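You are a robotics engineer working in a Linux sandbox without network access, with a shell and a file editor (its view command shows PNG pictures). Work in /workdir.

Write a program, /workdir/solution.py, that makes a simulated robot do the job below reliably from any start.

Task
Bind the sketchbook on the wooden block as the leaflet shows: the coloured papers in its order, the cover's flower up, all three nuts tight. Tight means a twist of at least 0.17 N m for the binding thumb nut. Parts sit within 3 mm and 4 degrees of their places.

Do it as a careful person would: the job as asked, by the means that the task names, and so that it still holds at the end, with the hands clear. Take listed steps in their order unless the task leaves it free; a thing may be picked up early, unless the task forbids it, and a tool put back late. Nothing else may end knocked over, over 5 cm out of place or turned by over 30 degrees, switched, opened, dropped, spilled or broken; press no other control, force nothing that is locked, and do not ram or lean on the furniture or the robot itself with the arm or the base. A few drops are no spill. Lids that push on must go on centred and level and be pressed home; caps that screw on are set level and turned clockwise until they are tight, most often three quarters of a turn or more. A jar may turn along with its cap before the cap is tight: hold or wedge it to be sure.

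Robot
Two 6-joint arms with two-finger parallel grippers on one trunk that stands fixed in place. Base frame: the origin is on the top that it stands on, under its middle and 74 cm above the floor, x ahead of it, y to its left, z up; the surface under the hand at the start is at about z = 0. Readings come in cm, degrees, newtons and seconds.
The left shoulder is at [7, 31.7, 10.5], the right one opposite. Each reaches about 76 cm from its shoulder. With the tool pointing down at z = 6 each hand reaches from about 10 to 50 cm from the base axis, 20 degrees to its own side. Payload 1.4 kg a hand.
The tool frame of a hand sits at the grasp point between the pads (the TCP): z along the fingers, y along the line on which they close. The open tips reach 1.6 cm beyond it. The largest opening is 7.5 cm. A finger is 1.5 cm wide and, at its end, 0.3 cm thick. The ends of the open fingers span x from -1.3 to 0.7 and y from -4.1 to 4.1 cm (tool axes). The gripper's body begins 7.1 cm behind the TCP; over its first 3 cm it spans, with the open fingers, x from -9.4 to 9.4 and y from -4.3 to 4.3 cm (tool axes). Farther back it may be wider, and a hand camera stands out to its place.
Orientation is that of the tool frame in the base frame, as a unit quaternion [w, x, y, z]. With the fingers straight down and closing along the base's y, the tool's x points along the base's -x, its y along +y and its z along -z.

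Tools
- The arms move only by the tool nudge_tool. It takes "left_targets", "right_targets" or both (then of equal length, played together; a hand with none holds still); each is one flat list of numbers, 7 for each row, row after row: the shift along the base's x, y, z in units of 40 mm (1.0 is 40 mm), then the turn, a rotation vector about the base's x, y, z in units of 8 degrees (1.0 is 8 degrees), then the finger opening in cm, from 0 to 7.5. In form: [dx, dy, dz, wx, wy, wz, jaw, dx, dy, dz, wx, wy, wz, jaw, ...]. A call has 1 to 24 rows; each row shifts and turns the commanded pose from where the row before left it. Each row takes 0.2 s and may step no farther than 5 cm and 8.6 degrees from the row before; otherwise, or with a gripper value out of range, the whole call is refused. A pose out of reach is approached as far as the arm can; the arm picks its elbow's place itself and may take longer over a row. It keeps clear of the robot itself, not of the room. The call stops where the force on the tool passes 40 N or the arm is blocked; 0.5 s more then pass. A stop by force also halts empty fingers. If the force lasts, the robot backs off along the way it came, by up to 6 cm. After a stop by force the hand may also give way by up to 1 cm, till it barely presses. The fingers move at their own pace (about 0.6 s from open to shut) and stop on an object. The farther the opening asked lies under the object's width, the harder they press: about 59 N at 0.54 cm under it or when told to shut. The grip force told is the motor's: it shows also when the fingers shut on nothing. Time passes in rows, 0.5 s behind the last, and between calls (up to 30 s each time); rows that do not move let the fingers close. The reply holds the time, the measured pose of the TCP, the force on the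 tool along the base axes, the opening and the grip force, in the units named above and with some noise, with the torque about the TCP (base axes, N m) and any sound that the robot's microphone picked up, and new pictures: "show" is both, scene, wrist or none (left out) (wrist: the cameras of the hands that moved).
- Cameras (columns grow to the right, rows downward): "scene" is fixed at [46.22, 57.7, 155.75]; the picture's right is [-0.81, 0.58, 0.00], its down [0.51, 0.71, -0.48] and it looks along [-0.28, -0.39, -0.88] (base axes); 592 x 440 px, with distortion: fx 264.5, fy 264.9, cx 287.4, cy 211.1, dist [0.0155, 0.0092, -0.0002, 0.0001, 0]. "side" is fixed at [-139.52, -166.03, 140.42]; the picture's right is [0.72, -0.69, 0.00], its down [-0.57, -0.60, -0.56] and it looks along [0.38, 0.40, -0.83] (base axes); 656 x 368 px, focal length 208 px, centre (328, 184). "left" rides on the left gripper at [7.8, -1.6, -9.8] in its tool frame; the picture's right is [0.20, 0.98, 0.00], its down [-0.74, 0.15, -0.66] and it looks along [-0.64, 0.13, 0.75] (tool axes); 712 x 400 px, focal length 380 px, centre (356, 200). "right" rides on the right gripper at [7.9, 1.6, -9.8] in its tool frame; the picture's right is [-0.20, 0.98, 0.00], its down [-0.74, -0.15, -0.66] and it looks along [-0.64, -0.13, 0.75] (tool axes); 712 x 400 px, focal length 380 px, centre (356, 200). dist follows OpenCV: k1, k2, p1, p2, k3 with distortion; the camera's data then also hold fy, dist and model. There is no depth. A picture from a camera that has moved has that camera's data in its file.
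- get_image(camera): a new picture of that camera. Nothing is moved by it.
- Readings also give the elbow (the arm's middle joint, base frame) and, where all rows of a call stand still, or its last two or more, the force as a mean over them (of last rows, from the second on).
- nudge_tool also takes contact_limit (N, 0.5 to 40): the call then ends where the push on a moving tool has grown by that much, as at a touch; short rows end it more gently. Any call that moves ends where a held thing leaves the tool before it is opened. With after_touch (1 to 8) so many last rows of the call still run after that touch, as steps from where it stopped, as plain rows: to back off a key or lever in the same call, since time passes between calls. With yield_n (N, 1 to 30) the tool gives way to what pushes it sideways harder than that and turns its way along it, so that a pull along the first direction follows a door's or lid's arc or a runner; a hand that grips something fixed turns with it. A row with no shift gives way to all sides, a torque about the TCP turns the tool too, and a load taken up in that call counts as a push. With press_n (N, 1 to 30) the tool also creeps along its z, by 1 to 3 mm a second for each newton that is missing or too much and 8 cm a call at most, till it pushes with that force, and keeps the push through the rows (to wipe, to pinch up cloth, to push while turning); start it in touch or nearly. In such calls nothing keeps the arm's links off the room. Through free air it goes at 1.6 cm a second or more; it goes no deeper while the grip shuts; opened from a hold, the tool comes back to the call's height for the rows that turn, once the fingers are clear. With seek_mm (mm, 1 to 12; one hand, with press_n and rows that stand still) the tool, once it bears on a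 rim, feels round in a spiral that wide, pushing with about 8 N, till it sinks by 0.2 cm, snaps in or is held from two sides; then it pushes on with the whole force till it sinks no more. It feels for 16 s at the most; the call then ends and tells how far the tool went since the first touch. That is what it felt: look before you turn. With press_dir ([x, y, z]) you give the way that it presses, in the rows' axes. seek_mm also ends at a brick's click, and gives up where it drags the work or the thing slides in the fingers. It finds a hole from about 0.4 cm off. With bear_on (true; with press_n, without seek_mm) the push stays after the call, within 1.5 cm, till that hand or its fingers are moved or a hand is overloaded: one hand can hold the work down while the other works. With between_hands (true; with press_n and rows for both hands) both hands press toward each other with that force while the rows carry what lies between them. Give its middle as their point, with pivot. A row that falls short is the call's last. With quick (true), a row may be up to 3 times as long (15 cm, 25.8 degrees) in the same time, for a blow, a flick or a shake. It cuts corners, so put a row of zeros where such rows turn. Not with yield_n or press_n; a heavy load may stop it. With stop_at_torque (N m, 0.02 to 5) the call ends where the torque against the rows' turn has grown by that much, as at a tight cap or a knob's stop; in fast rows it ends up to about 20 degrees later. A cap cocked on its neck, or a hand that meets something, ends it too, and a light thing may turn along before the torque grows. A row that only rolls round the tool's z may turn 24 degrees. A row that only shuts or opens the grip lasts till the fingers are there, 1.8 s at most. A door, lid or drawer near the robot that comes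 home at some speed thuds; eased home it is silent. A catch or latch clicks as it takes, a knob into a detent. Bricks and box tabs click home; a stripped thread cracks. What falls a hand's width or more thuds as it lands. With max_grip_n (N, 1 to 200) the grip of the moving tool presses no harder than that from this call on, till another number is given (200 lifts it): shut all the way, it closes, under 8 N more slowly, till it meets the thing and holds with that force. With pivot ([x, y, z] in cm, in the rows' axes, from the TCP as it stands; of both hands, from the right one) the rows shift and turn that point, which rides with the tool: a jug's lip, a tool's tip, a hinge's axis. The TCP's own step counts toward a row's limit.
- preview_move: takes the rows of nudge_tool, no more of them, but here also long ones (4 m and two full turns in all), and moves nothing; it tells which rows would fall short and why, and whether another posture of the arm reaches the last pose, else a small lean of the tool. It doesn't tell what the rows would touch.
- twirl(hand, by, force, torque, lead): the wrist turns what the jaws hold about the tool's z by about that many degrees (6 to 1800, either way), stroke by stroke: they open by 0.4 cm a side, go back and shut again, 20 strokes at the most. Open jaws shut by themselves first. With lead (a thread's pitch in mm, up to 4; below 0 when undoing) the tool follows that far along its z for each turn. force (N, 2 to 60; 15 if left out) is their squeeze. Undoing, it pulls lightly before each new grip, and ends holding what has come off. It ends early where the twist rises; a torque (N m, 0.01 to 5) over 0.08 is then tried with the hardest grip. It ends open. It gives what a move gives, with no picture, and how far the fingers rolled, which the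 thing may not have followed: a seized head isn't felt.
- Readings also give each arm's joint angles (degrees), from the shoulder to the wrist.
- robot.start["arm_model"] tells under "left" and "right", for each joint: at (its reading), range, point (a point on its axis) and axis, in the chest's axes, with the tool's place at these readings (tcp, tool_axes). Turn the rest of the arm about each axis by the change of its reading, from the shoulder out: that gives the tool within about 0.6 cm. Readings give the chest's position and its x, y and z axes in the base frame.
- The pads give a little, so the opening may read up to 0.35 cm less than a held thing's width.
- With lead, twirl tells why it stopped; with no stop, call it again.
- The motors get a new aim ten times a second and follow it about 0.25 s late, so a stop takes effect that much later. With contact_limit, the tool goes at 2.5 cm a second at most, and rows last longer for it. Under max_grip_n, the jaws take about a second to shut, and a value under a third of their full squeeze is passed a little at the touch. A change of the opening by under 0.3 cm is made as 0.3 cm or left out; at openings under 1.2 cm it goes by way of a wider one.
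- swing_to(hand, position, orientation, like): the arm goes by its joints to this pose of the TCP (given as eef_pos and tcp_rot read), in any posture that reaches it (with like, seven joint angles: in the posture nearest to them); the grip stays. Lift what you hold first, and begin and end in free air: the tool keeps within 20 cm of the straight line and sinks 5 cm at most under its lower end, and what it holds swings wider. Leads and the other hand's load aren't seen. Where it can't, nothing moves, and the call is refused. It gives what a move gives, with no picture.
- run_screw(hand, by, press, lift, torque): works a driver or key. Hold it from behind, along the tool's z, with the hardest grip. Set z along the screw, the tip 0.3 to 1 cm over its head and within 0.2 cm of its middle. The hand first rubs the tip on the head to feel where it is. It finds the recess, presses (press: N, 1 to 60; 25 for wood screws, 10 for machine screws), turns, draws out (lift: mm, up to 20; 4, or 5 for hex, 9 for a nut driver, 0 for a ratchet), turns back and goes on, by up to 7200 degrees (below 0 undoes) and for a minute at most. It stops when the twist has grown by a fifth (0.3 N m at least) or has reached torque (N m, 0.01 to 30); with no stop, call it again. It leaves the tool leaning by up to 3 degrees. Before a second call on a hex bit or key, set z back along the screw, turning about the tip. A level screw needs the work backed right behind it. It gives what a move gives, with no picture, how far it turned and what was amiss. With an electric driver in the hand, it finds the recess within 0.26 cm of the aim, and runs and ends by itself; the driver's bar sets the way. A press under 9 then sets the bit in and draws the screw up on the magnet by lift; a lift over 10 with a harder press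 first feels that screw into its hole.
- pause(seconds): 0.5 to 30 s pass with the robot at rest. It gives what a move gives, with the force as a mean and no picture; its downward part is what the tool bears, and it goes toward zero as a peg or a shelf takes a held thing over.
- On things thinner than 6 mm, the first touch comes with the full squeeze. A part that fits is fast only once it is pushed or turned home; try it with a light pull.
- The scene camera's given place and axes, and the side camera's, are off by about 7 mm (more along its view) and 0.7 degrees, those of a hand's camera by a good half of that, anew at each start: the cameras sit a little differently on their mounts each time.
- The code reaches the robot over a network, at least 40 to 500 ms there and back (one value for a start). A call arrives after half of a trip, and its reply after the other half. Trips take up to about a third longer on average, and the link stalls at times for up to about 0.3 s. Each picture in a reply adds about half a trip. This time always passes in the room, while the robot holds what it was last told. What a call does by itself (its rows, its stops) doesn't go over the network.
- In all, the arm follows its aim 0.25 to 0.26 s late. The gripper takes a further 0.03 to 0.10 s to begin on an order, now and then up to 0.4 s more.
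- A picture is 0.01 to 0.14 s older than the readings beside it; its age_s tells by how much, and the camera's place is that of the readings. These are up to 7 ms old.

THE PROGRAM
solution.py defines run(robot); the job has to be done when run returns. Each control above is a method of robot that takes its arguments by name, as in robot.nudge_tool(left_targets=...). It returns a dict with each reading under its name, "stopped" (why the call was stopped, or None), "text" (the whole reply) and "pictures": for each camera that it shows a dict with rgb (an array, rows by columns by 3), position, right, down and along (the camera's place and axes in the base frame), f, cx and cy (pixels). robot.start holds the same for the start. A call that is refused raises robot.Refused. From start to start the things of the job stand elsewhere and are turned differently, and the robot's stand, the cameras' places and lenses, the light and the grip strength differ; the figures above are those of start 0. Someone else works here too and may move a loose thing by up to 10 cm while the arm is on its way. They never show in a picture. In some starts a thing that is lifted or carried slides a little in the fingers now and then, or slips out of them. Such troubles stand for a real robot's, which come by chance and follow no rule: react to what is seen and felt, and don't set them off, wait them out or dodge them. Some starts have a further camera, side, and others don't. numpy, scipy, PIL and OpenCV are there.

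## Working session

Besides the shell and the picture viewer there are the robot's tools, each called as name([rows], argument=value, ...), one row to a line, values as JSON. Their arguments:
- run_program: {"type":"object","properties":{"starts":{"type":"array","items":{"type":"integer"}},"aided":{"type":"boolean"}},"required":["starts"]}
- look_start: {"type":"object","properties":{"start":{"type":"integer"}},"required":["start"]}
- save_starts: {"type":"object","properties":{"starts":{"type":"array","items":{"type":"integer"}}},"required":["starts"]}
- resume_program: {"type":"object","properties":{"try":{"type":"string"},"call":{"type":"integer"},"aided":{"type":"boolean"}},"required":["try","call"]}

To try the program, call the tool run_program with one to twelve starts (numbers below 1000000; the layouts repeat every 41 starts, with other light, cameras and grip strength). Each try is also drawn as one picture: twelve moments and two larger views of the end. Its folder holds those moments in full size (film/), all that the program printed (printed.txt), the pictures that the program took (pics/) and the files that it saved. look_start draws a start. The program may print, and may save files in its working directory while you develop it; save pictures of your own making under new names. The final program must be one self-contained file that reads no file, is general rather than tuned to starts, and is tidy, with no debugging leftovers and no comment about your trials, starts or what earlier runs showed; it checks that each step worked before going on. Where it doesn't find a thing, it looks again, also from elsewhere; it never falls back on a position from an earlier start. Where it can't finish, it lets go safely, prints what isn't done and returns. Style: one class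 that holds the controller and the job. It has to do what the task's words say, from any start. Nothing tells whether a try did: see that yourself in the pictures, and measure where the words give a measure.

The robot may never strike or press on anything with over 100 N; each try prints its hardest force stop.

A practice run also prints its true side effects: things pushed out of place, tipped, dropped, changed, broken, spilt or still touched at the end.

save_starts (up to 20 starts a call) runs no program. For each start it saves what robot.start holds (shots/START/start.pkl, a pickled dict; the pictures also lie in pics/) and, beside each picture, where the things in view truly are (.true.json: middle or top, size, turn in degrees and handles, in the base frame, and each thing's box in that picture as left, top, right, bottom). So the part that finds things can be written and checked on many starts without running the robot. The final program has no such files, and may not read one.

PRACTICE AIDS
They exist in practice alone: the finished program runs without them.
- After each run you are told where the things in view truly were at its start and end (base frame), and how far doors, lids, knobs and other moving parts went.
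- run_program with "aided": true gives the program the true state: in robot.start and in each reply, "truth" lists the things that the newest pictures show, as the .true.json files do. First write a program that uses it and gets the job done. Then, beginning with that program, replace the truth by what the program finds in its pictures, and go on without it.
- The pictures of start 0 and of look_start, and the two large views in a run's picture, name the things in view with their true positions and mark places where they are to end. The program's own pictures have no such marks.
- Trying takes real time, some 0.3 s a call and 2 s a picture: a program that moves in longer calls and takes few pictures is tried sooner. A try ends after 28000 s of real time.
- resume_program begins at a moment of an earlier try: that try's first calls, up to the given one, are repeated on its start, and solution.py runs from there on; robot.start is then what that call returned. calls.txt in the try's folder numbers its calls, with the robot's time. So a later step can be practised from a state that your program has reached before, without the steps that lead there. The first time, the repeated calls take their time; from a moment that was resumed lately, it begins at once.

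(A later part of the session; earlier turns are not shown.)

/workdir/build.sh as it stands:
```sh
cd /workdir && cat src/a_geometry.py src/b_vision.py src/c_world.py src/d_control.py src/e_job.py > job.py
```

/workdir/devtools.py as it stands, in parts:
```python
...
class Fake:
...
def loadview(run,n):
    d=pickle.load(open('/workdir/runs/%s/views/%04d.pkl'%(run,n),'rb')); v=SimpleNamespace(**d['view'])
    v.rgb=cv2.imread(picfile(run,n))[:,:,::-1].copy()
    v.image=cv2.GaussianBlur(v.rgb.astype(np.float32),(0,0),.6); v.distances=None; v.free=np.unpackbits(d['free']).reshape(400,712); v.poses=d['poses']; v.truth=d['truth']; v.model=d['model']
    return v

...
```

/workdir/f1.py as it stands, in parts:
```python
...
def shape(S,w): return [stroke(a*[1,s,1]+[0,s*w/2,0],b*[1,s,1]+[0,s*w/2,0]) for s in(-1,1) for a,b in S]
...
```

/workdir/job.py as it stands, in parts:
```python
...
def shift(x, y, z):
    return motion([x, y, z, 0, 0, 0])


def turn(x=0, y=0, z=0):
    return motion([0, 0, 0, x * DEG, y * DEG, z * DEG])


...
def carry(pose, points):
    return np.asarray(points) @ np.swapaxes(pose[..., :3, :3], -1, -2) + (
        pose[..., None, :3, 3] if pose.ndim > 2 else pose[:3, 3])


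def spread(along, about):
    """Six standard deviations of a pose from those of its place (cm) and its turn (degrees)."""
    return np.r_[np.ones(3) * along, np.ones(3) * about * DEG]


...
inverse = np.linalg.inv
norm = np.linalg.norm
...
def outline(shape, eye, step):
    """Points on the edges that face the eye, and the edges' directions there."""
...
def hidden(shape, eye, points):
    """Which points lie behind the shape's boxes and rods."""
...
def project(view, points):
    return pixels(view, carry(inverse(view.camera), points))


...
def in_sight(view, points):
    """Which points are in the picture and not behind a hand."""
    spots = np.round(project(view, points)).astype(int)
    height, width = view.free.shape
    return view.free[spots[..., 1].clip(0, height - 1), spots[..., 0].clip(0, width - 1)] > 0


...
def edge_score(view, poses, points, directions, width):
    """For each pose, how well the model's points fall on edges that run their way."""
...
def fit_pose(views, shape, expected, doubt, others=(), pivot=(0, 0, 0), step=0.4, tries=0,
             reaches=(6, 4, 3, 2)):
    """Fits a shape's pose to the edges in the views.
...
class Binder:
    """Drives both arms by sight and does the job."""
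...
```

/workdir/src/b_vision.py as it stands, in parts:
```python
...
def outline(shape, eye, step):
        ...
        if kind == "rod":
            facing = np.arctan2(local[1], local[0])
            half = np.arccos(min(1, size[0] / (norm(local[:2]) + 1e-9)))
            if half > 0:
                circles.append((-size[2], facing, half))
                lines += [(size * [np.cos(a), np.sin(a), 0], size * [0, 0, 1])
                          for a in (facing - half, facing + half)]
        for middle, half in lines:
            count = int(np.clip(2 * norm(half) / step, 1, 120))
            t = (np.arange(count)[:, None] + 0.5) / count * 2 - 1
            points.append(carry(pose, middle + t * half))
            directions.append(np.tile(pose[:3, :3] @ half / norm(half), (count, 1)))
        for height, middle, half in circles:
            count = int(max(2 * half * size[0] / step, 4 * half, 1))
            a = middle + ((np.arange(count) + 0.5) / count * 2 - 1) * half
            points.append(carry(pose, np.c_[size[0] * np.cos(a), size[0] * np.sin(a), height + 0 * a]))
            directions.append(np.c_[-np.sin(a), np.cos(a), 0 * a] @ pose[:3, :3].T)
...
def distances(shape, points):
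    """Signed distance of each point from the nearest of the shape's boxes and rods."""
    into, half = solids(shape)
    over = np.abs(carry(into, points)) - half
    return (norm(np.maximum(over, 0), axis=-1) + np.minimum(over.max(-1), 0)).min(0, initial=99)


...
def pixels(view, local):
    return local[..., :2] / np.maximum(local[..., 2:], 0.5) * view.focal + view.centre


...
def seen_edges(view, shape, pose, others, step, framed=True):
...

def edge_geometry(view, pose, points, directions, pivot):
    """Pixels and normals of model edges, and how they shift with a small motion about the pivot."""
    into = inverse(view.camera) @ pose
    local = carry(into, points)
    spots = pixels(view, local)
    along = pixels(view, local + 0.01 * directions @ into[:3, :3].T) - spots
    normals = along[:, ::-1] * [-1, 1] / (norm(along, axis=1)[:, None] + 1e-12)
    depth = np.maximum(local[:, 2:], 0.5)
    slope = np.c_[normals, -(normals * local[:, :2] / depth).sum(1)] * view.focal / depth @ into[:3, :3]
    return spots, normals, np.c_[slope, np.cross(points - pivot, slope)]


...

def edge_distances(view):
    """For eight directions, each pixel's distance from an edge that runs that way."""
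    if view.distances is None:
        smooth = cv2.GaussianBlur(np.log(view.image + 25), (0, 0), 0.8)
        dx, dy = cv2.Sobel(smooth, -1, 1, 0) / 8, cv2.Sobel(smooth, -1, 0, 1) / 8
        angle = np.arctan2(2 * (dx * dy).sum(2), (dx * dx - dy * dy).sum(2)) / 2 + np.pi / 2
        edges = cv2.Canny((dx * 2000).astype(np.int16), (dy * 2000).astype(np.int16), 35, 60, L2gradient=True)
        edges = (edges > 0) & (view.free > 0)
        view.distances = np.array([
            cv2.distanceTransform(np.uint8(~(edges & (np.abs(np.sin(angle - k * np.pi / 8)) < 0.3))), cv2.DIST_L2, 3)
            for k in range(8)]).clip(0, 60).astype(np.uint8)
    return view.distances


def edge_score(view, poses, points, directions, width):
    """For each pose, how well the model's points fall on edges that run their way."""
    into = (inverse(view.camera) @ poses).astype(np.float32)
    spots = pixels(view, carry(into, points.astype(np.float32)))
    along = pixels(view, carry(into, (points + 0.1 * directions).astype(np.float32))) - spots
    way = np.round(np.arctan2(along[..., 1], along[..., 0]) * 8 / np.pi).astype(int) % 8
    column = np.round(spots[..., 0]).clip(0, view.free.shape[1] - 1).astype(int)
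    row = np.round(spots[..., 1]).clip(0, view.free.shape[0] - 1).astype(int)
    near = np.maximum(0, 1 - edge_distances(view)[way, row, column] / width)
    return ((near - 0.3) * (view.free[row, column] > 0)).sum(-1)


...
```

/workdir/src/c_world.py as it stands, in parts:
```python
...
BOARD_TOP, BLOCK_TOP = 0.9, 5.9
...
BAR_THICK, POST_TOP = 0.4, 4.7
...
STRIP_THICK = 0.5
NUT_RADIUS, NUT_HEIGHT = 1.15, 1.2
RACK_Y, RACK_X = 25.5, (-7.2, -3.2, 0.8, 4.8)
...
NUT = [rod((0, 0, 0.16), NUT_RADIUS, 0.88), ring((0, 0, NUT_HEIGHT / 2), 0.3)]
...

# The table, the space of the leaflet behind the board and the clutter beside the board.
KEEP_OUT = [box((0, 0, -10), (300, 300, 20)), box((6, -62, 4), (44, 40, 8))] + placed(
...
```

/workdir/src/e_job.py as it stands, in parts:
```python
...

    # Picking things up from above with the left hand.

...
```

```bash
cd /workdir && cat f3.py f4.py mont.py; cat > h0.py <<'E'
from devtools import *
for st in (21,24,38,12,5,17,13,14,31,8,33,40):
    run='015_start%d'%st
    ns=sorted(int(f[:4]) for f in os.listdir('runs/%s/views'%run))
    T={}
    for n in ns:
        d=pickle.load(open('runs/%s/views/%04d.pkl'%(run,n),'rb'))
        for t in d['truth'] or []:
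            T[(t['name'],tuple(np.round(t['centre'],0)))]=t
    B=[t for t in T.values() if t['name']=='binding block'][0]['centre']; B=np.array([B[0],B[1],0])
    print(st,B,[ (t['name'][-3:],tuple(np.round(np.array(t['centre'])-B,1).tolist()),round(t['yaw']),round(t['tilt'])) for t in T.values() if t['name'] in('post bar','binding thumb nut')])
print(set(k[0] for k in T)); print([t for t in T.values() if t['name'] in('post bar','binding thumb nut')])
E
python h0.py
```

```text
import pickle,itertools
from devtools import *
st=pickle.load(open('shots/0/start.pkl','rb'))
def mk(B):
    b=Binder(Fake(st)); 
    for h in FOOT: b.model[h][:3]=np.array(FOOT[h])-[B[0],B[1],0]; b.model[h][12:18]=0
    return b
BS=[mk(B) for B in((41,34),(36,34),(41,39),(36,39))]
def G(x,y,a,flip=False): return shift(x,y,0)@turn(z=a)@axes((0,1,0),(0,0,1),(1,0,0))@turn(z=180*flip)
def hb(h,M,op): B=hand_balls(h,op); return carry(M,B[:,:3]),B[:,3]
def sep(a,b): return (norm(a[0][:,None]-b[0],axis=2)-a[1][:,None]-b[1]).min()
if __name__=='__main__':
  for b in BS: b.poses['bar']=SEAT
  print('left picks')
  for gx,gy,a in((-4.1,4.5,-30),(-4.3,5.8,-30),(-4.3,5.8,-37),(-4.3,5.8,-45),(-4.6,6.2,-40)):
    out=[]
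    for b in BS:
        r=[];c=[]
        for n in SLOTS:
            M=b.poses[n]@G(gx,gy,a); q=b.solve(LEFT,M); r.append(joint_room(q)); c.append(b.clearance(LEFT,q[None],2.4,without=[n])[0] if r[-1]>-90 else -9)
        out.append('%.0f/%.1f'%(min(r),min(c)))
    print((gx,gy,a),out)
  print('right places')
  for flip in(0,1):
   for gy,a in itertools.product((-3,-4.5,-5.8),(15,25,35)):
    out=[]; g=G(-5.0,gy,a,flip)
    for b in BS:
        r=[];c=[]
        for z,tilt in((6.6,6),(8,6),(12,6),(12,0)):
            M=shift(2.7,0,z)@turn(y=tilt)@shift(-4.8,0,0)@g; q=b.solve(RIGHT,M); r.append(joint_room(q)); c.append(b.clearance(RIGHT,q[None],.8,without=['block'])[0] if r[-1]>-90 else -9)
        out.append('%.0f/%.1f'%(min(r),min(c)))
    print(flip,gy,a,out,q.round(),'hands',['%.1f'%sep(hb(RIGHT,g,2.5),hb(LEFT,G(*l),2.)) for l in((-4.1,4.5,-30),(-4.3,5.8,-30),(-4.3,5.8,-37),(-4.3,5.8,-45))])
from f3 import *
def setq(b,h,q):
    M=shift(*FOOT[h])@link_frames(q)[6]; x,y,z,w=Rotation.from_matrix(M[:3,:3]).as_quat(); b.state=dict(b.state); b.state[h+'_eef_pos']=M[:3,3]; b.state[h+'_tcp_rot']=[w,x,y,z]
def who(b,h,q,op,without=(),load=None):
    o=RIGHT if h==LEFT else LEFT; c,r=b.balls(h,q[None],op,load); c=c[0]; best=[]
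    for n in list(b.poses)+['keep']:
        if n in without: continue
        d=distances(KEEP_OUT if n=='keep' else placed(b.poses[n],b.shapes[n]),c)-r; best.append((d.min().round(1),n,int(d.argmin())))
    c2,r2=b.balls(o,b.joints(o)[None],b.opening[o],None); d=norm(c[:,None]-c2[0],axis=2)-r[:,None]-r2; i=np.unravel_index(d.argmin(),d.shape); best.append((d.min().round(1),'arm%d'%i[1],int(i[0])))
    return ' '.join('%s:%.1f(%d)'%(n,d,i) for d,n,i in sorted(best)[:4])
if __name__=='__main__':
  for b in BS:
    b.poses['bar']=SEAT
    # watch pose search
    res=[]
    for cx,cy,cz in itertools.product((0,2,4),(0,2),(33,)):
      for a in range(0,360,10):
        cam=shift(cx,cy,cz)@turn(z=a)@turn(x=180); M=cam@inverse(MOUNT[LEFT]); q=b.solve(LEFT,M)
        if joint_room(q)>5: res.append((cx,cy,a,int(joint_room(q))))
    print([r for r in res if r[1]==0])
  for gy,a in((-3,25),(-4.5,20),(-4.5,25),(-4.5,35),(-5.8,15)):
    print(gy,a)
    for b in BS[:2]:
        setq(b,LEFT,[45,0,82,85,-40,-90])
        for z,tilt in((6.3,5),(12,5)):
            M=shift(2.7,0,z)@turn(y=tilt)@shift(-4.8,0,0)@G(-5,gy,a); q=b.solve(RIGHT,M); print('  ',z,who(b,RIGHT,q,.8))
import sys, cv2, numpy as np
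def mont(ims,cols=2,out='m.png',scale=1.0):
    ims=[cv2.imread(i) if isinstance(i,str) else i for i in ims]
    rows=[]
    for i in range(0,len(ims),cols):
        r=ims[i:i+cols]; h=max(a.shape[0] for a in r)
        rows.append(np.hstack([cv2.copyMakeBorder(a,0,h-a.shape[0],0,0,cv2.BORDER_CONSTANT) for a in r]))
    w=max(r.shape[1] for r in rows)
    m=np.vstack([cv2.copyMakeBorder(r,0,0,0,w-r.shape[1],cv2.BORDER_CONSTANT) for r in rows])
    if scale!=1: m=cv2.resize(m,None,fx=scale,fy=scale,interpolation=cv2.INTER_AREA if scale<1 else cv2.INTER_CUBIC)
    cv2.imwrite(out,m)
if __name__=='__main__':
    mont(sys.argv[3:],int(sys.argv[1]),scale=float(sys.argv[2]))
21 [41. 34.  0.] [('bar', (-26.1, 19.7, 0.6), 101, 96), ('nut', (-13.5, 8.6, 1.5), -99, 0), ('nut', (-12.6, -2.1, 1.5), 104, 0), ('nut', (-25.7, -0.5, 0.6), -152, 0)]
24 [36. 34.  0.] [('nut', (-3.7, 13.6, 1.5), -142, 0), ('nut', (-10.9, 5.6, 1.5), -23, 0), ('bar', (-13.1, -1.2, 3.5), 156, 0), ('nut', (-21.7, 8.5, 1.1), -153, 57)]
38 [36. 34.  0.] [('nut', (5.5, 11.7, 1.5), 78, 0), ('nut', (-20.6, -10.7, 1.5), 51, 0), ('bar', (-13.4, 30.2, 3.5), -70, 0), ('nut', (-13.7, -1.6, 1.5), -108, 0)]
12 [41. 34.  0.] [('bar', (-18.9, 24.6, 3.5), 139, 0), ('nut', (3.1, 13.1, 1.5), -167, 0), ('nut', (-25.7, 3.6, 0.6), -104, 0), ('nut', (-21.7, 15.4, 1.1), 113, 52)]
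5 [41. 34.  0.] [('bar', (-22.4, 30.2, 3.3), -36, 7), ('nut', (-20.4, -31.9, 1.5), 19, 0), ('nut', (2.7, 13.5, 1.5), -46, 0), ('nut', (-18.0, -6.4, 1.5), -102, 0)]
17 [36. 39.  0.] [('bar', (-22.4, 32.6, 3.3), -123, 10), ('nut', (-22.0, 13.5, 0.8), 169, 23), ('nut', (-11.8, -4.9, 1.5), 150, 0), ('nut', (-19.3, -4.6, 1.5), -47, 0)]
13 [36. 34.  0.] [('bar', (8.5, 9.9, 3.5), -95, 0), ('nut', (-11.2, -27.8, 1.5), -18, 0), ('nut', (-18.2, 28.7, 1.5), -115, 0), ('nut', (-25.4, 8.3, 0.6), -60, 0)]
14 [36. 34.  0.] [('bar', (-17.4, 24.9, 3.5), -79, 0), ('nut', (-22.3, 10.8, 0.6), 180, 0), ('nut', (-22.1, -4.6, 0.9), 74, 31), ('nut', (-13.7, 8.0, 1.5), 8, 0)]
31 [41. 34.  0.] [('bar', (-14.4, 7.6, 3.5), -35, 0), ('nut', (3.7, 15.0, 1.5), 164, 0), ('nut', (-3.6, 12.8, 1.5), -72, 0), ('nut', (-22.0, -1.4, 0.8), -66, 24)]
8 [41. 34.  0.] [('bar', (-15.0, -3.1, 3.5), 157, 0), ('nut', (-6.8, 14.0, 1.5), -139, 0), ('nut', (-21.7, -15.2, 1.1), -138, 52), ('nut', (-8.8, 6.3, 1.5), -124, 0)]
33 [41. 34.  0.] [('bar', (-20.3, 30.7, 3.5), -16, 0), ('nut', (-20.9, -31.1, 1.5), 19, 0), ('nut', (10.2, 26.7, 0.6), 61, 0), ('nut', (-21.8, -7.3, 1.0), 158, 48)]
40 [41. 34.  0.] [('bar', (-18.0, 17.5, 3.5), -17, 0), ('nut', (-20.2, -17.6, 1.5), 111, 0), ('nut', (-15.4, -2.6, 1.5), -21, 0), ('nut', (-22.4, 1.4, 0.6), 53, 0)]
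{'binding thumb nut', 'bookbinding leaflet', 'spine strip', 'white paper block', 'front cover', 'yellow t-shirt', 'blue paper block', 'binding block', 'post bar', 'back cover', 'green paper block', 'pink paper block', 'bookbinding board', 'brown paper block', 'yellow paper block'}
[{'name': 'post bar', 'centre': [23.0, 51.5, 3.5], 'size': [14.0, 1.6, 5.1], 'yaw': -17.0, 'tilt': 0, 'foot_top_z': [0.9, 6.0]}, {'name': 'binding thumb nut', 'centre': [20.8, 16.4, 1.5], 'size': [2.4, 2.4, 1.2], 'yaw': 111.0, 'tilt': 0, 'foot_top_z': [0.9, 2.1]}, {'name': 'binding thumb nut', 'centre': [25.6, 31.4, 1.5], 'size': [2.4, 2.4, 1.2], 'yaw': -21.0, 'tilt': 0, 'foot_top_z': [0.9, 2.1]}, {'name': 'binding thumb nut', 'centre': [18.6, 35.4, 0.6], 'size': [2.4, 2.4, 1.2], 'yaw': 53.0, 'tilt': 0, 'foot_top_z': [0.0, 1.2]}]
```

```bash
cd /workdir && cat > h1.py <<'E'
from devtools import *
from mont import mont
def views(st):
    run='015_start%d'%st
    return [loadview(run,n) for n in sorted(int(f[:4]) for f in os.listdir('runs/%s/views'%run))]
def truth(vs):
    T={}
    for v in vs:
        for t in v.truth or []: T[(t['name'],tuple(np.round(t['centre'],0)))]=t
    B=[t for t in T.values() if t['name']=='binding block'][0]['centre']; B=np.array([B[0],B[1],0])
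    return [(t['name'][-3:],np.array(t['centre'])-B,t['yaw'],t['tilt']) for t in T.values() if t['name'] in('post bar','binding thumb nut')]
if __name__=='__main__':
    rows=[]
    for st in (21,24,38,12,5,17,13,14,31,8,33,40):
        vs=views(st); row=[]
        for nm,c,y,t in truth(vs):
            if nm!='nut': continue
            got=[]
            for v in vs:
                u=project(v,c[None])[0]; d=norm(c-v.camera[:3,3])
                if in_sight(v,c[None])[0]:
                    r=int(2.6*v.focal/d); im=cv2.getRectSubPix(v.rgb[:,:,::-1].copy(),(2*r,2*r),tuple(u)); got.append(cv2.resize(im,(84,84),interpolation=cv2.INTER_CUBIC))
            got=(got+[np.zeros((84,84,3),np.uint8)]*4)[:4]; row+=got
        rows.append(np.hstack(row))
    cv2.imwrite('m.png',np.vstack(rows))
E
python h1.py
```

```text
(no output)
```

View /workdir/m.png

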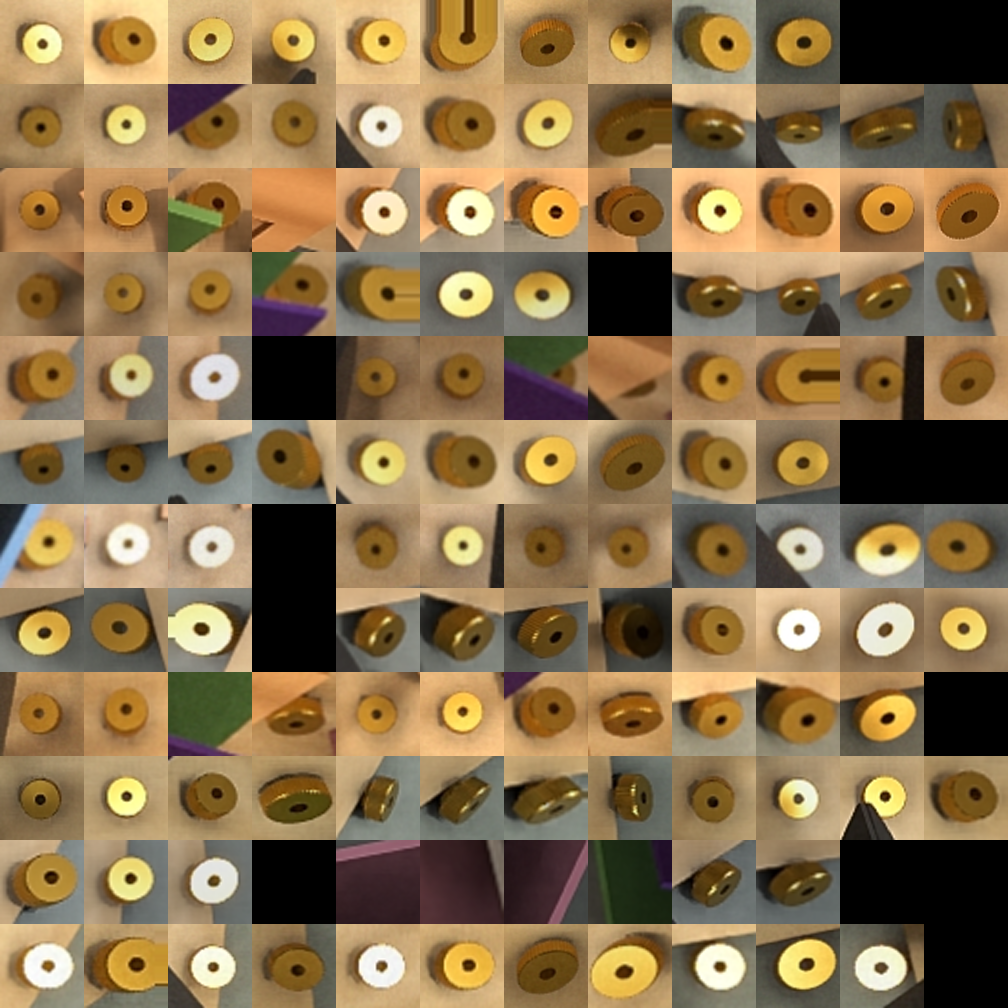

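```bash
cd /workdir && python - <<'E'
import re
c=open('src/c_world.py').read()
c=c.replace('''# The table, the space''','''# Where loose parts may lie.

def floor_spots(step):
    """A grid of places on the board and on the table round it."""
    x, y = (part.ravel() for part in np.meshgrid(np.arange(-32, 13, step), np.arange(-45, 48, step)))
    return np.c_[x, y, BOARD_TOP * ((np.abs(x + 6) < 15) & (np.abs(y) < 40))]


def resting_ways(name):
    """Pairs of a pose in which a part can rest and the places at which it can do so."""
    if name == "bar":
        ways = ([turn(z=yaw) @ shift(0, 0, BAR_THICK) for yaw in range(0, 180, 6)]
                + [turn(z=yaw) @ shift(-2, 0, 0.8) @ turn(y=96) for yaw in range(0, 360, 6)])
        return [(way, floor_spots(0.7)) for way in ways]
    if name == "strip":
        return [(turn(z=yaw) @ shift(0, 0, STRIP_THICK / 2), floor_spots(0.7)) for yaw in range(0, 180, 6)]
    ways = [(shift(0, 0, NUT_HEIGHT / 2), floor_spots(0.25))]
    for yaw, middle, out, half in ((0, (-6, 0), 15, 40), (180, (-6, 0), 15, 40), (90, (-6, 0), 40, 15), (-90, (-6, 0), 40, 15)):
        x, y = (part.ravel() for part in np.meshgrid(out + np.arange(0.5, 1.3, 0.25), np.arange(-half, half, 0.25)))
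        spots = carry(shift(*middle, 0) @ turn(z=yaw), np.c_[x, y, 0 * x])
        ways += [(turn(z=yaw) @ shift(0, 0, height) @ turn(y=tilt), spots) for height, tilt in ((0.85, 27), (1.1, 53))]
    return ways


# The table, the space''')
open('src/c_world.py','w').write(c)
e=open('src/e_job.py').read()
e=e.replace('''    # Picking things up from above''','''    def candidates(self, name, views, count=8):
        """The resting poses that best match the edges in the views, well apart from each other."""
        scene, found, visible = self.scene([name]), [], {}
        for way, spots in resting_ways(name):
            points, directions = outline(self.shapes[name], carry(inverse(way), [0.0, 0, 40]), 1.0)
            poses = np.tile(way, (len(spots), 1, 1))
            poses[:, :3, 3] += spots
            total = np.zeros(len(spots))
            for view in views:
                key = id(view), spots.tobytes()
                if key not in visible:
                    raised = spots + [0, 0, 1]
                    seen = in_sight(view, raised)
                    seen[seen] = ~hidden(scene, view.camera[:3, 3], raised[seen])
                    visible[key] = seen
                score = edge_score(view, poses[visible[key]], points, directions, 4 if "nut" in name else 8)
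                total[visible[key]] += np.maximum(score / len(points) - 0.1, 0)
            found += [(total[k], poses[k]) for k in np.argsort(-total)[:300] if total[k] > 0]
        kept = []
        for score, pose in sorted(found, key=lambda option: -option[0]):
            if len(kept) < count and all(norm(pose[:2, 3] - other[:2, 3]) > 1.5 for _, other in kept):
                kept.append((score, pose))
        return kept

    # Picking things up from above''')
open('src/e_job.py','w').write(e)
E
sh build.sh; cat > h2.py <<'E'
from h1 import *
import time,sys
st0=pickle.load(open('shots/0/start.pkl','rb'))
def binder():
    b=Binder(Fake(st0)); b.shapes['nut']=NUT; return b
if __name__=='__main__':
  name=sys.argv[1]
  for st in (21,24,38,12,5,17,13,14,31,8,33,40):
    vs=views(st); b=binder(); T=[t for t in truth(vs) if t[0]==name]; t0=time.process_time()
    C=b.candidates(name,vs); out=[]
    for sc,p in C:
        f=fit_pose(vs,b.shapes[name],p,spread(.2,(8,8,.01)) if name=='nut' else spread(.5,(5,5,3)),b.scene([name]),step=.25 if name=='nut' else .5,tries=0 if name=='nut' else 1500)
        c=carry(f.pose,[0,0,2.15 if name=='bar' else 0]); d=min(norm(c-t[1]) for t in T)
        out.append('%s%.2f/%.2f/%d'%('*%.1f:'%d if d<1.5 else '',sc,f.share,f.matched))
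    print(st,'%.1fs'%(time.process_time()-t0),' '.join(out))
E
python h2.py nut & python h2.py bar > bar.txt; wait; cat bar.txt
```

```text
21 3.4s *0.1:2.12/0.97/240 *0.0:1.40/0.97/222 *0.0:1.07/0.97/146 0.82/0.66/128 0.73/0.73/130 0.66/0.80/133 0.66/0.56/100 0.65/0.64/140
24 3.0s *0.0:2.33/0.94/293 *0.0:1.88/0.94/229 *0.0:1.52/0.91/230 0.84/0.57/165 0.80/0.55/126 0.71/0.63/187 0.70/0.75/182 0.68/0.52/200
38 3.2s *0.0:3.29/0.97/345 *0.0:2.07/1.00/239 *0.0:2.00/0.98/232 0.72/0.63/152 0.61/0.63/211 0.61/0.61/132 0.60/0.41/131 0.54/0.61/215
12 2.9s *0.0:2.60/0.91/362 *0.1:1.82/0.94/270 *0.1:1.27/0.97/161 0.71/0.71/131 0.64/0.52/158 0.60/0.62/146 0.59/0.54/147 0.57/0.60/140
5 3.4s *0.0:2.57/0.91/298 *0.0:1.41/0.89/159 *0.1:1.24/0.93/189 0.85/0.54/122 0.85/0.54/127 0.82/0.46/105 0.82/0.49/121 0.79/0.53/104
17 2.9s *0.1:2.25/0.94/282 *0.0:1.88/0.92/224 *0.0:0.93/0.98/124 0.72/0.57/210 0.59/0.55/131 0.57/0.56/196 0.53/0.65/162 0.53/0.55/184
13 3.2s *0.0:2.04/0.95/239 *0.1:1.91/0.94/178 *0.1:1.60/0.94/154 0.99/0.49/139 0.95/0.47/178 0.85/0.50/203 0.83/0.53/232 0.81/0.56/188
14 3.3s *0.0:2.95/0.98/307 *0.1:1.50/0.94/160 *0.1:1.11/0.96/214 0.62/0.43/148 0.60/0.44/131 0.59/0.56/131 0.59/0.59/191 0.58/0.46/134
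31 3.0s *0.0:3.31/0.98/409 *0.0:3.28/0.94/343 *0.1:1.22/0.96/169 0.80/0.59/106 0.77/0.61/118 0.74/0.63/102 0.72/0.64/152 0.66/0.62/160
8 3.1s *0.0:3.77/0.96/396 *0.0:3.72/0.97/412 *0.1:1.35/0.93/215 0.79/0.63/124 0.79/0.64/130 0.74/0.71/127 0.72/0.62/112 0.72/0.48/92
33 3.2s *0.1:1.04/0.97/173 0.87/0.44/133 0.86/0.62/112 0.79/0.58/145 0.78/0.76/116 0.77/0.62/122 0.77/0.39/101 0.75/0.57/151
40 3.0s *0.0:1.82/0.99/211 *0.0:1.82/0.96/221 *0.1:1.35/0.88/141 0.89/0.65/146 0.78/0.63/132 0.75/0.58/134 0.75/0.62/127 0.74/0.51/125
21 30.6s 1.28/0.66/147 1.08/0.57/153 0.96/0.53/156 0.92/0.56/177 0.91/0.74/165 *0.1:0.90/0.84/647 0.88/0.64/215 0.86/0.68/163
24 26.8s 1.09/0.66/140 1.06/0.69/228 1.00/0.59/120 0.97/0.54/130 0.87/0.60/118 0.87/0.47/43 0.86/0.42/157 0.86/0.73/386
38 27.7s 1.32/0.64/143 1.28/0.66/519 1.28/0.64/501 1.26/0.75/154 1.20/0.65/500 1.18/0.62/485 1.16/0.55/84 1.02/0.60/153
12 26.8s *0.0:1.27/0.89/830 0.92/0.69/156 0.78/0.74/151 0.75/0.60/192 0.70/0.54/66 0.68/0.54/98 0.63/0.46/400 0.62/0.54/232
5 29.8s 1.35/0.58/196 1.31/0.56/136 1.29/0.48/139 1.18/0.52/173 1.17/0.69/129 0.96/0.52/129 0.89/0.55/149 0.87/0.51/177
17 27.0s 1.28/0.47/133 1.18/0.51/158 1.14/0.45/134 1.13/0.76/32 1.11/0.57/406 1.09/0.48/139 1.01/0.52/180 0.99/0.46/191
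13 26.8s *0.1:1.88/0.77/1102 1.44/0.65/561 1.42/0.58/495 1.41/0.64/507 1.32/0.64/777 1.22/0.63/523 1.16/0.60/788 1.15/0.46/506
14 31.0s 1.32/0.48/202 1.20/0.77/194 *0.0:1.20/0.94/784 1.20/0.74/216 1.08/0.39/77 1.08/0.59/441 1.05/0.60/246 1.05/0.56/394
31 30.6s *0.1:1.68/0.90/1141 1.15/0.57/127 0.90/0.61/148 0.85/0.50/421 0.84/0.73/161 0.82/0.58/130 0.81/0.39/358 0.81/0.36/430
8 32.6s 1.20/0.58/169 1.14/0.66/151 *0.0:1.13/0.95/1021 1.11/0.51/110 0.95/0.70/157 0.88/0.68/847 0.80/0.58/63 0.76/0.52/468
33 35.5s *0.0:1.16/0.94/824 1.12/0.61/97 1.04/0.88/64 1.02/0.58/176 0.80/0.68/151 0.77/0.46/124 0.77/0.55/220 0.75/0.72/302
40 33.1s *0.0:1.57/0.93/1087 0.92/0.51/95 0.90/0.50/135 0.85/0.51/459 0.84/0.51/172 0.80/0.72/194 0.79/0.42/352 0.78/0.66/146
```

```bash
cd /workdir && python - <<'E'
b=open('src/b_vision.py').read()
b=b.replace('''def edge_geometry(''','''def unexplained(view, shape, floor):
    """A copy of the view in which the shape's boxes and the edges of the floor are blanked out."""
    covered = np.zeros_like(view.free)
    corners = np.array([(x, y, z) for x in (-1, 1) for y in (-1, 1) for z in (-1, 1)])
    for kind, pose, size in shape:
        local = carry(inverse(view.camera) @ pose, corners * size)
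        if kind == "box" and local[:, 2].min() > 3:
            cv2.fillConvexPoly(covered, cv2.convexHull(np.int32(pixels(view, local))), 1)
    for spot in project(view, seen_edges(view, floor, np.eye(4), [], 0.1)[0]):
        cv2.circle(covered, (int(spot[0]), int(spot[1])), 1, 1, -1)
    free = view.free * (1 - cv2.dilate(covered, np.ones((5, 5), np.uint8)))
    return SimpleNamespace(**{**vars(view), "free": free, "distances": None})


def edge_geometry(''').replace("count = int(np.clip(2 * norm(half) / step, 1, 120))","count = int(np.clip(2 * norm(half) / step, 1, 60 / step))")
open('src/b_vision.py','w').write(b)
e=open('src/e_job.py').read()
a=e.index('    def candidates'); z=e.index('    # Picking things up from above')
e=e[:a]+'''    def candidates(self, name, views, count=8):
        """The resting poses that best match unexplained edges in the views, well apart from each other."""
        scene, found = self.scene([name]), []
        views = [unexplained(view, scene[1:], scene[:1]) for view in views]
        for ways, spots in resting_ways(name):
            spots = spots[distances(scene, spots + [0, 0, 1]) > 0.3]
            visible = [in_sight(view, spots + [0, 0, 1]) for view in views]
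            for way in ways:
                points, directions = outline(self.shapes[name], carry(inverse(way), [0.0, 0, 40]), 1.5)
                poses = np.tile(way, (len(spots), 1, 1))
                poses[:, :3, 3] += spots
                total = np.zeros(len(spots))
                for view, seen in zip(views, visible):
                    score = edge_score(view, poses[seen], points, directions, 4 if "nut" in name else 8)
                    total[seen] += np.maximum(score / len(points) - 0.1, 0)
                found += [(total[k], poses[k]) for k in np.argsort(-total)[:300] if total[k] > 0]
        kept = []
        for score, pose in sorted(found, key=lambda option: -option[0]):
            if len(kept) < count and all(norm(pose[:2, 3] - other[:2, 3]) > 1.5 for _, other in kept):
                kept.append((score, pose))
        return kept

'''+e[z:]
open('src/e_job.py','w').write(e)
c=open('src/c_world.py').read()
a=c.index('def resting_ways'); z=c.index('# The table, the space')
c=c[:a]+'''def resting_ways(name):
    """Pairs of the poses in which a part can rest and the places at which it can do so."""
    if name == "bar":
        return [([turn(z=yaw) @ shift(0, 0, BAR_THICK) for yaw in range(0, 180, 6)]
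                 + [turn(z=yaw) @ shift(-2, 0, 0.8) @ turn(y=96) for yaw in range(0, 360, 6)], floor_spots(0.7))]
    if name == "strip":
        return [([turn(z=yaw) @ shift(0, 0, STRIP_THICK / 2) for yaw in range(0, 180, 6)], floor_spots(0.7))]
    ways = [([shift(0, 0, NUT_HEIGHT / 2)], floor_spots(0.25))]
    for yaw, out, half in ((0, 15, 40), (90, 40, 15), (180, 15, 40), (270, 40, 15)):
        x, y = (part.ravel() for part in np.meshgrid(out + np.arange(0.5, 1.3, 0.25), np.arange(-half, half, 0.25)))
        ways.append(([turn(z=yaw) @ shift(0, 0, height) @ turn(y=tilt) for height, tilt in ((0.85, 27), (1.1, 53))],
                     carry(shift(-6, 0, 0) @ turn(z=yaw), np.c_[x, y, 0 * x])))
    return ways


'''+c[z:]
open('src/c_world.py','w').write(c)
E
sh build.sh; cat > h2.py <<'E'
from h1 import *
import time,sys
st0=pickle.load(open('shots/0/start.pkl','rb'))
def binder():
    b=Binder(Fake(st0)); b.shapes['nut']=NUT; return b
if __name__=='__main__':
  name=sys.argv[1]
  for st in (21,24,38,12,5,17,13,14,31,8,33,40):
    vs=views(st); b=binder(); T=[t for t in truth(vs) if t[0]==name]; t0=time.process_time()
    C=b.candidates(name,vs); out=[]; t1=time.process_time()
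    for sc,p in C:
        V=[v for v in vs if in_sight(v,p[None,:3,3])[0]]
        f=fit_pose(V,b.shapes[name],p,spread(.2,(8,8,.01)) if name=='nut' else spread(.5,(5,5,3)),b.scene([name]),step=.25 if name=='nut' else .5,tries=0 if name=='nut' else 1000)
        c=carry(f.pose,[0,0,2.15 if name=='bar' else 0]); d=min(norm(c-t[1]) for t in T)
        out.append('%s%.2f/%.2f/%d'%('*%.1f:'%d if d<1.5 else '',sc,f.share,f.matched))
    print(st,'%.1f+%.1fs'%(t1-t0,time.process_time()-t1),' '.join(out))
E
python h2.py nut & python h2.py bar > bar.txt; wait; cat bar.txt
```

```text
21 1.4+0.3s *0.0:2.12/0.97/221 *0.0:1.40/0.97/204 *0.1:1.07/0.97/111 0.65/0.64/140 0.65/0.62/107 0.63/0.72/133 0.63/0.66/128 0.57/0.67/121
24 1.1+0.3s *0.0:2.33/0.95/294 *0.0:1.88/0.94/229 *0.0:1.29/0.91/230 0.83/0.60/165 0.80/0.52/112 0.69/0.75/182 0.62/0.43/128 0.55/0.57/81
38 1.4+0.3s *0.0:2.79/0.96/332 *0.0:2.00/0.97/231 0.70/0.63/152 0.61/0.41/131 0.57/0.64/219 0.54/0.63/215 0.46/0.60/189 0.46/0.48/141
12 1.1+0.3s *0.0:2.56/0.91/362 *0.1:1.36/0.94/270 *0.1:1.27/0.97/153 0.60/0.58/143 0.57/0.60/140 0.56/0.60/139 0.53/0.54/147 0.52/0.51/114
5 1.4+0.3s *0.0:2.51/0.91/298 *0.1:1.24/0.93/173 0.83/0.53/112 0.80/0.55/131 0.77/0.53/115 0.77/0.51/97 0.72/0.46/105 0.67/0.63/87
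17 1.1+0.4s *0.1:1.97/0.94/282 *0.0:1.88/0.93/220 *0.0:0.93/0.99/118 0.53/0.55/184 0.52/0.64/157 0.51/0.39/133 0.49/0.49/174 0.48/0.55/186
13 1.3+0.3s *0.0:2.04/0.95/223 *0.1:1.91/0.94/178 *0.1:1.55/0.94/154 0.99/0.51/131 0.85/0.48/175 0.77/0.57/177 0.75/0.48/205 0.74/0.57/137
14 1.5+0.4s *0.0:2.95/0.98/288 *0.1:1.34/0.94/160 *0.1:0.91/0.96/214 0.61/0.61/211 0.59/0.58/188 0.58/0.44/128 0.55/0.41/141 0.54/0.60/137
31 1.3+0.3s *0.0:3.31/0.98/407 *0.0:3.23/0.94/329 *0.1:1.09/0.96/169 0.72/0.64/152 0.65/0.59/153 0.64/0.63/113 0.61/0.61/113 0.60/0.63/120
8 1.4+0.3s *0.0:3.77/0.96/370 *0.0:3.72/0.97/386 *0.1:1.08/0.93/215 0.65/0.59/133 0.62/0.62/131 0.60/0.60/136 0.59/0.64/116 0.58/0.57/84
33 1.2+0.3s 0.81/0.51/139 0.79/0.59/144 0.76/0.51/102 0.74/0.63/141 0.74/0.51/100 0.66/0.62/112 0.60/0.65/136 0.57/0.55/143
40 1.3+0.3s *0.0:1.82/0.97/220 *0.1:1.30/0.88/141 0.86/0.65/146 *0.0:0.78/0.99/212 0.74/0.66/128 0.67/0.62/140 0.64/0.63/143 0.64/0.62/110
21 21.6+2.2s *0.4:0.96/0.50/339 *0.1:0.84/0.83/545 0.67/0.56/428 *0.4:0.57/0.48/269 0.54/0.50/379 0.52/0.60/437 0.46/0.51/418 0.45/0.53/354
24 18.9+2.7s *0.2:0.73/0.91/351 0.65/0.58/545 0.59/0.41/378 0.53/0.38/226 0.52/0.48/424 0.52/0.42/406 0.51/0.43/408 0.45/0.38/161
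38 19.4+3.5s 0.81/0.52/684 *0.0:0.79/0.93/632 0.58/0.62/674 0.56/0.57/634 0.54/0.53/580 0.52/0.49/550 0.51/0.64/685 0.46/0.38/443
12 19.7+2.4s *0.0:1.20/0.89/829 0.48/0.45/377 0.47/0.34/333 0.34/0.44/249 0.34/0.41/220 0.33/0.65/404 0.33/0.63/592 0.32/0.47/385
5 18.5+2.0s *0.1:0.81/0.88/533 0.37/0.41/283 0.36/0.31/97 0.35/0.37/229 0.33/0.50/247 0.33/0.47/367 *0.1:0.32/0.87/546 0.32/0.56/287
17 17.8+2.4s *0.1:0.46/0.82/337 0.45/0.42/402 0.42/0.42/368 0.40/0.40/390 0.37/0.59/431 0.33/0.48/400 0.33/0.44/402 0.30/0.42/343
13 18.2+3.5s 1.12/0.68/547 1.09/0.58/377 0.97/0.63/525 0.86/0.44/490 0.83/0.54/434 0.82/0.48/523 0.78/0.50/546 0.75/0.48/549
14 21.1+3.5s *0.0:1.14/0.94/765 0.82/0.44/590 0.61/0.51/556 0.50/0.44/483 0.45/0.50/620 0.42/0.49/517 0.41/0.58/630 0.38/0.54/602
31 19.6+2.6s *0.1:1.60/0.90/856 0.63/0.47/355 0.63/0.59/666 0.48/0.43/365 0.47/0.47/383 0.44/0.61/404 0.44/0.44/255 0.42/0.43/312
8 19.5+2.4s *0.0:0.97/0.95/788 0.72/0.69/704 0.70/0.56/470 0.56/0.56/448 0.52/0.64/487 0.50/0.53/397 0.45/0.62/464 0.38/0.61/328
33 18.4+2.4s *0.1:0.93/0.94/746 0.63/0.42/354 0.56/0.47/377 0.56/0.48/398 0.49/0.58/437 0.40/0.63/599 0.37/0.60/459 0.34/0.50/425
40 18.3+2.9s *0.0:1.47/0.94/932 0.77/0.65/703 0.74/0.47/419 0.55/0.55/423 0.54/0.47/459 0.54/0.49/495 0.52/0.69/649 0.49/0.50/394
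```

```bash
cd /workdir && python - <<'E'
b=open('src/b_vision.py').read()
a=b.index('def unexplained'); z=b.index('def edge_geometry(')
b=b[:a]+b[z:]
a=b.index('def edge_distances'); z=b.index('def edge_score(')
b=b[:a]+'''def edge_distances(view, known=np.nan):
    """For eight directions, each pixel's distance from an edge that runs that way and is not a known one."""
    if view.distances is None:
        smooth = cv2.GaussianBlur(np.log(view.image + 25), (0, 0), 0.8)
        dx, dy = cv2.Sobel(smooth, -1, 1, 0) / 8, cv2.Sobel(smooth, -1, 0, 1) / 8
        angle = np.arctan2(2 * (dx * dy).sum(2), (dx * dx - dy * dy).sum(2)) / 2 + np.pi / 2
        edges = cv2.Canny((dx * 2000).astype(np.int16), (dy * 2000).astype(np.int16), 35, 60, L2gradient=True)
        edges = (edges > 0) & (view.free > 0) & ~(np.abs(np.sin(angle - known)) < 0.25)
        view.distances = np.array([
            cv2.distanceTransform(np.uint8(~(edges & (np.abs(np.sin(angle - k * np.pi / 8)) < 0.3))), cv2.DIST_L2, 3)
            for k in range(8)]).clip(0, 60).astype(np.uint8)
    return view.distances


def unexplained(view, shape):
    """A copy of the view whose edges leave out those of the shape."""
    spots, normals, _ = edge_geometry(view, np.eye(4), *seen_edges(view, shape, np.eye(4), [], 0.25), 0)
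    known = np.full(view.free.shape, np.nan, np.float32)
    for (column, row), (x, y) in zip(np.round(spots), normals):
        cv2.circle(known, (int(column), int(row)), 3, float(np.arctan2(x, -y)), -1)
    copy = SimpleNamespace(**{**vars(view), "distances": None})
    edge_distances(copy, known)
    return copy


'''+b[z:]
open('src/b_vision.py','w').write(b)
e=open('src/e_job.py').read()
a=e.index('    def candidates'); z=e.index('    # Picking things up from above')
e=e[:a]+'''    def candidates(self, name, views, ways, spots):
        """The resting poses that best match the edges in the views, well apart from each other."""
        scene, found = self.scene([name]), []
        spots = spots[distances(scene[1:], spots + [0, 0, 1]) > 0.5]
        visible = [in_sight(view, spots + [0, 0, 1]) for view in views]
        for view, seen in zip(views, visible):
            seen[seen] = ~hidden(scene[1:], view.camera[:3, 3], spots[seen] + [0, 0, 1])
        for way in ways:
            points, directions = outline(self.shapes[name], carry(inverse(way), [0.0, 0, 40]), 1.5)
            poses = np.tile(way, (len(spots), 1, 1))
            poses[:, :3, 3] += spots
            total = np.zeros(len(spots))
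            for view, seen in zip(views, visible):
                score = edge_score(view, poses[seen], points, directions, 4 if name in NUTS else 8)
                total[seen] += np.maximum(score / len(points) - 0.15, 0)
            found += [(total[k], poses[k]) for k in np.argsort(-total)[:300] if total[k] > 0]
        kept = []
        for score, pose in sorted(found, key=lambda option: -option[0]):
            if len(kept) < 8 and all(norm(pose[:2, 3] - other[:2, 3]) > 1.5 for other in kept):
                kept.append(pose)
        return kept

'''+e[z:]
open('src/e_job.py','w').write(e)
c=open('src/c_world.py').read()
c=c.replace('''        return [([turn(z=yaw) @ shift(0, 0, BAR_THICK) for yaw in range(0, 180, 6)]
                 + [turn(z=yaw) @ shift(-2, 0, 0.8) @ turn(y=96) for yaw in range(0, 360, 6)], floor_spots(0.7))]''','''        return [([turn(z=yaw) @ shift(0, 0, BAR_THICK) for yaw in range(0, 180, 6)], floor_spots(0.7)),
                ([turn(z=yaw) @ shift(-2, 0, 0.8) @ turn(y=96) for yaw in range(0, 360, 6)], floor_spots(0.7))]''')
c=c.replace('''NUT_RADIUS, NUT''','''NUTS = ("nut 1", "nut 2", "nut 3")
NUT_RADIUS, NUT''',1)
open('src/c_world.py','w').write(c)
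E
sh build.sh; cat > h2.py <<'E'
from h1 import *
import time,sys
st0=pickle.load(open('shots/0/start.pkl','rb'))
def binder():
    b=Binder(Fake(st0)); b.shapes['nut 1']=NUT; return b
if __name__=='__main__':
  name=sys.argv[1]; nut='nut' in name
  for st in (21,24,38,12,5,17,13,14,31,8,33,40):
    vs=views(st); b=binder(); T=[t for t in truth(vs) if t[0]==name[:3]]; t0=time.process_time()
    us=[unexplained(v,b.scene()) for v in vs]; t1=time.process_time(); out=[]
    for g,(ways,spots) in enumerate(resting_ways(name)):
      best=[]
      for i,p in enumerate(b.candidates(name,us,ways,spots)):
        V=[v for v in vs if in_sight(v,p[None,:3,3])[0]]
        f=fit_pose(V,b.shapes[name],p,spread(.2,(8,8,.01)) if nut else spread(.5,(5,5,3)),b.scene([name]),step=.25 if nut else .5,tries=0 if nut else 1000)
        c=carry(f.pose,[0,0,2.15 if name=='bar' else 0]); d=min(norm(c-t[1]) for t in T)
        if d<1.5 or f.share>.72: out.append('%sg%d#%d:%.2f/%d'%('*%.1f:'%d if d<1.5 else '',g,i,f.share,f.matched))
        if d<.5 and f.share>.75: best=1
      if best and not nut: break
    print(st,'%.1f+%.1fs'%(t1-t0,time.process_time()-t1),' '.join(out))
E
python h2.py "nut 1" & python h2.py bar > bar.txt; wait; cat bar.txt
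```

```text
21 0.8+2.6s *0.0:g0#0:0.97/221 *0.0:g0#1:0.97/204 *0.1:g0#2:0.97/111 g1#2:0.73/130
24 0.8+3.4s *0.0:g0#0:0.95/294 *0.0:g0#1:0.94/229 *0.8:g0#5:0.59/137 g1#1:0.75/182 *0.0:g3#0:0.91/230
38 0.8+2.7s *0.0:g0#0:0.96/332 *0.0:g0#1:0.97/231 *0.0:g0#2:1.00/239
12 0.7+2.5s *0.0:g0#0:0.91/362 *0.1:g0#1:0.97/153 *0.3:g0#2:0.66/166 *0.1:g3#0:0.94/270
5 0.8+3.5s *0.0:g0#0:0.91/298 *0.0:g0#1:0.89/159 *0.1:g0#2:0.93/173
17 0.8+2.7s *0.0:g0#0:0.93/220 *0.3:g0#1:0.72/196 *0.0:g0#2:0.99/118 *0.1:g3#0:0.94/282
13 0.8+2.4s *0.0:g0#0:0.95/223 *0.1:g0#1:0.94/178 *0.1:g0#2:0.94/154
14 0.7+2.6s *0.0:g0#0:0.98/288 *0.1:g0#1:0.94/160 *0.4:g0#2:0.62/132 *0.2:g3#0:0.94/160 *0.1:g3#1:0.96/214
31 0.8+2.5s *0.0:g0#0:0.94/329 *0.0:g0#1:0.98/407 *0.1:g0#2:0.96/169 *0.1:g3#0:0.95/167
8 0.8+3.5s *0.0:g0#0:0.96/370 *0.0:g0#1:0.97/386 *0.9:g0#2:0.71/141 *1.4:g0#7:0.39/158 *0.1:g3#0:0.93/215
33 0.7+2.5s *0.1:g0#0:0.97/173 *0.7:g0#1:0.81/83 *0.1:g0#4:0.00/0 *0.0:g3#0:0.97/116
40 0.7+2.5s *0.0:g0#0:0.97/220 *0.0:g0#1:0.99/211 *0.1:g0#2:0.88/141 *0.2:g3#0:0.77/125
21 0.8+28.5s *0.4:g1#0:0.50/339 *0.1:g1#1:0.83/545 *0.4:g1#3:0.48/269
24 0.8+8.8s *0.2:g0#0:0.91/351
38 0.8+9.8s *0.0:g0#0:0.93/632
12 0.7+8.5s *0.0:g0#0:0.89/829
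5 0.7+8.9s *0.1:g0#0:0.88/533 *0.1:g0#7:0.89/586
17 0.8+8.6s *0.1:g0#0:0.82/337
13 0.7+10.0s *0.1:g0#0:0.77/1099 *0.2:g0#6:0.73/947
14 0.8+9.7s *0.0:g0#0:0.94/765
31 0.7+8.6s *0.1:g0#0:0.90/856
8 0.6+8.3s *0.0:g0#0:0.95/788
33 0.7+9.8s *0.1:g0#0:0.94/746 *0.1:g0#6:0.93/738
40 0.8+9.2s *0.0:g0#0:0.94/932
```

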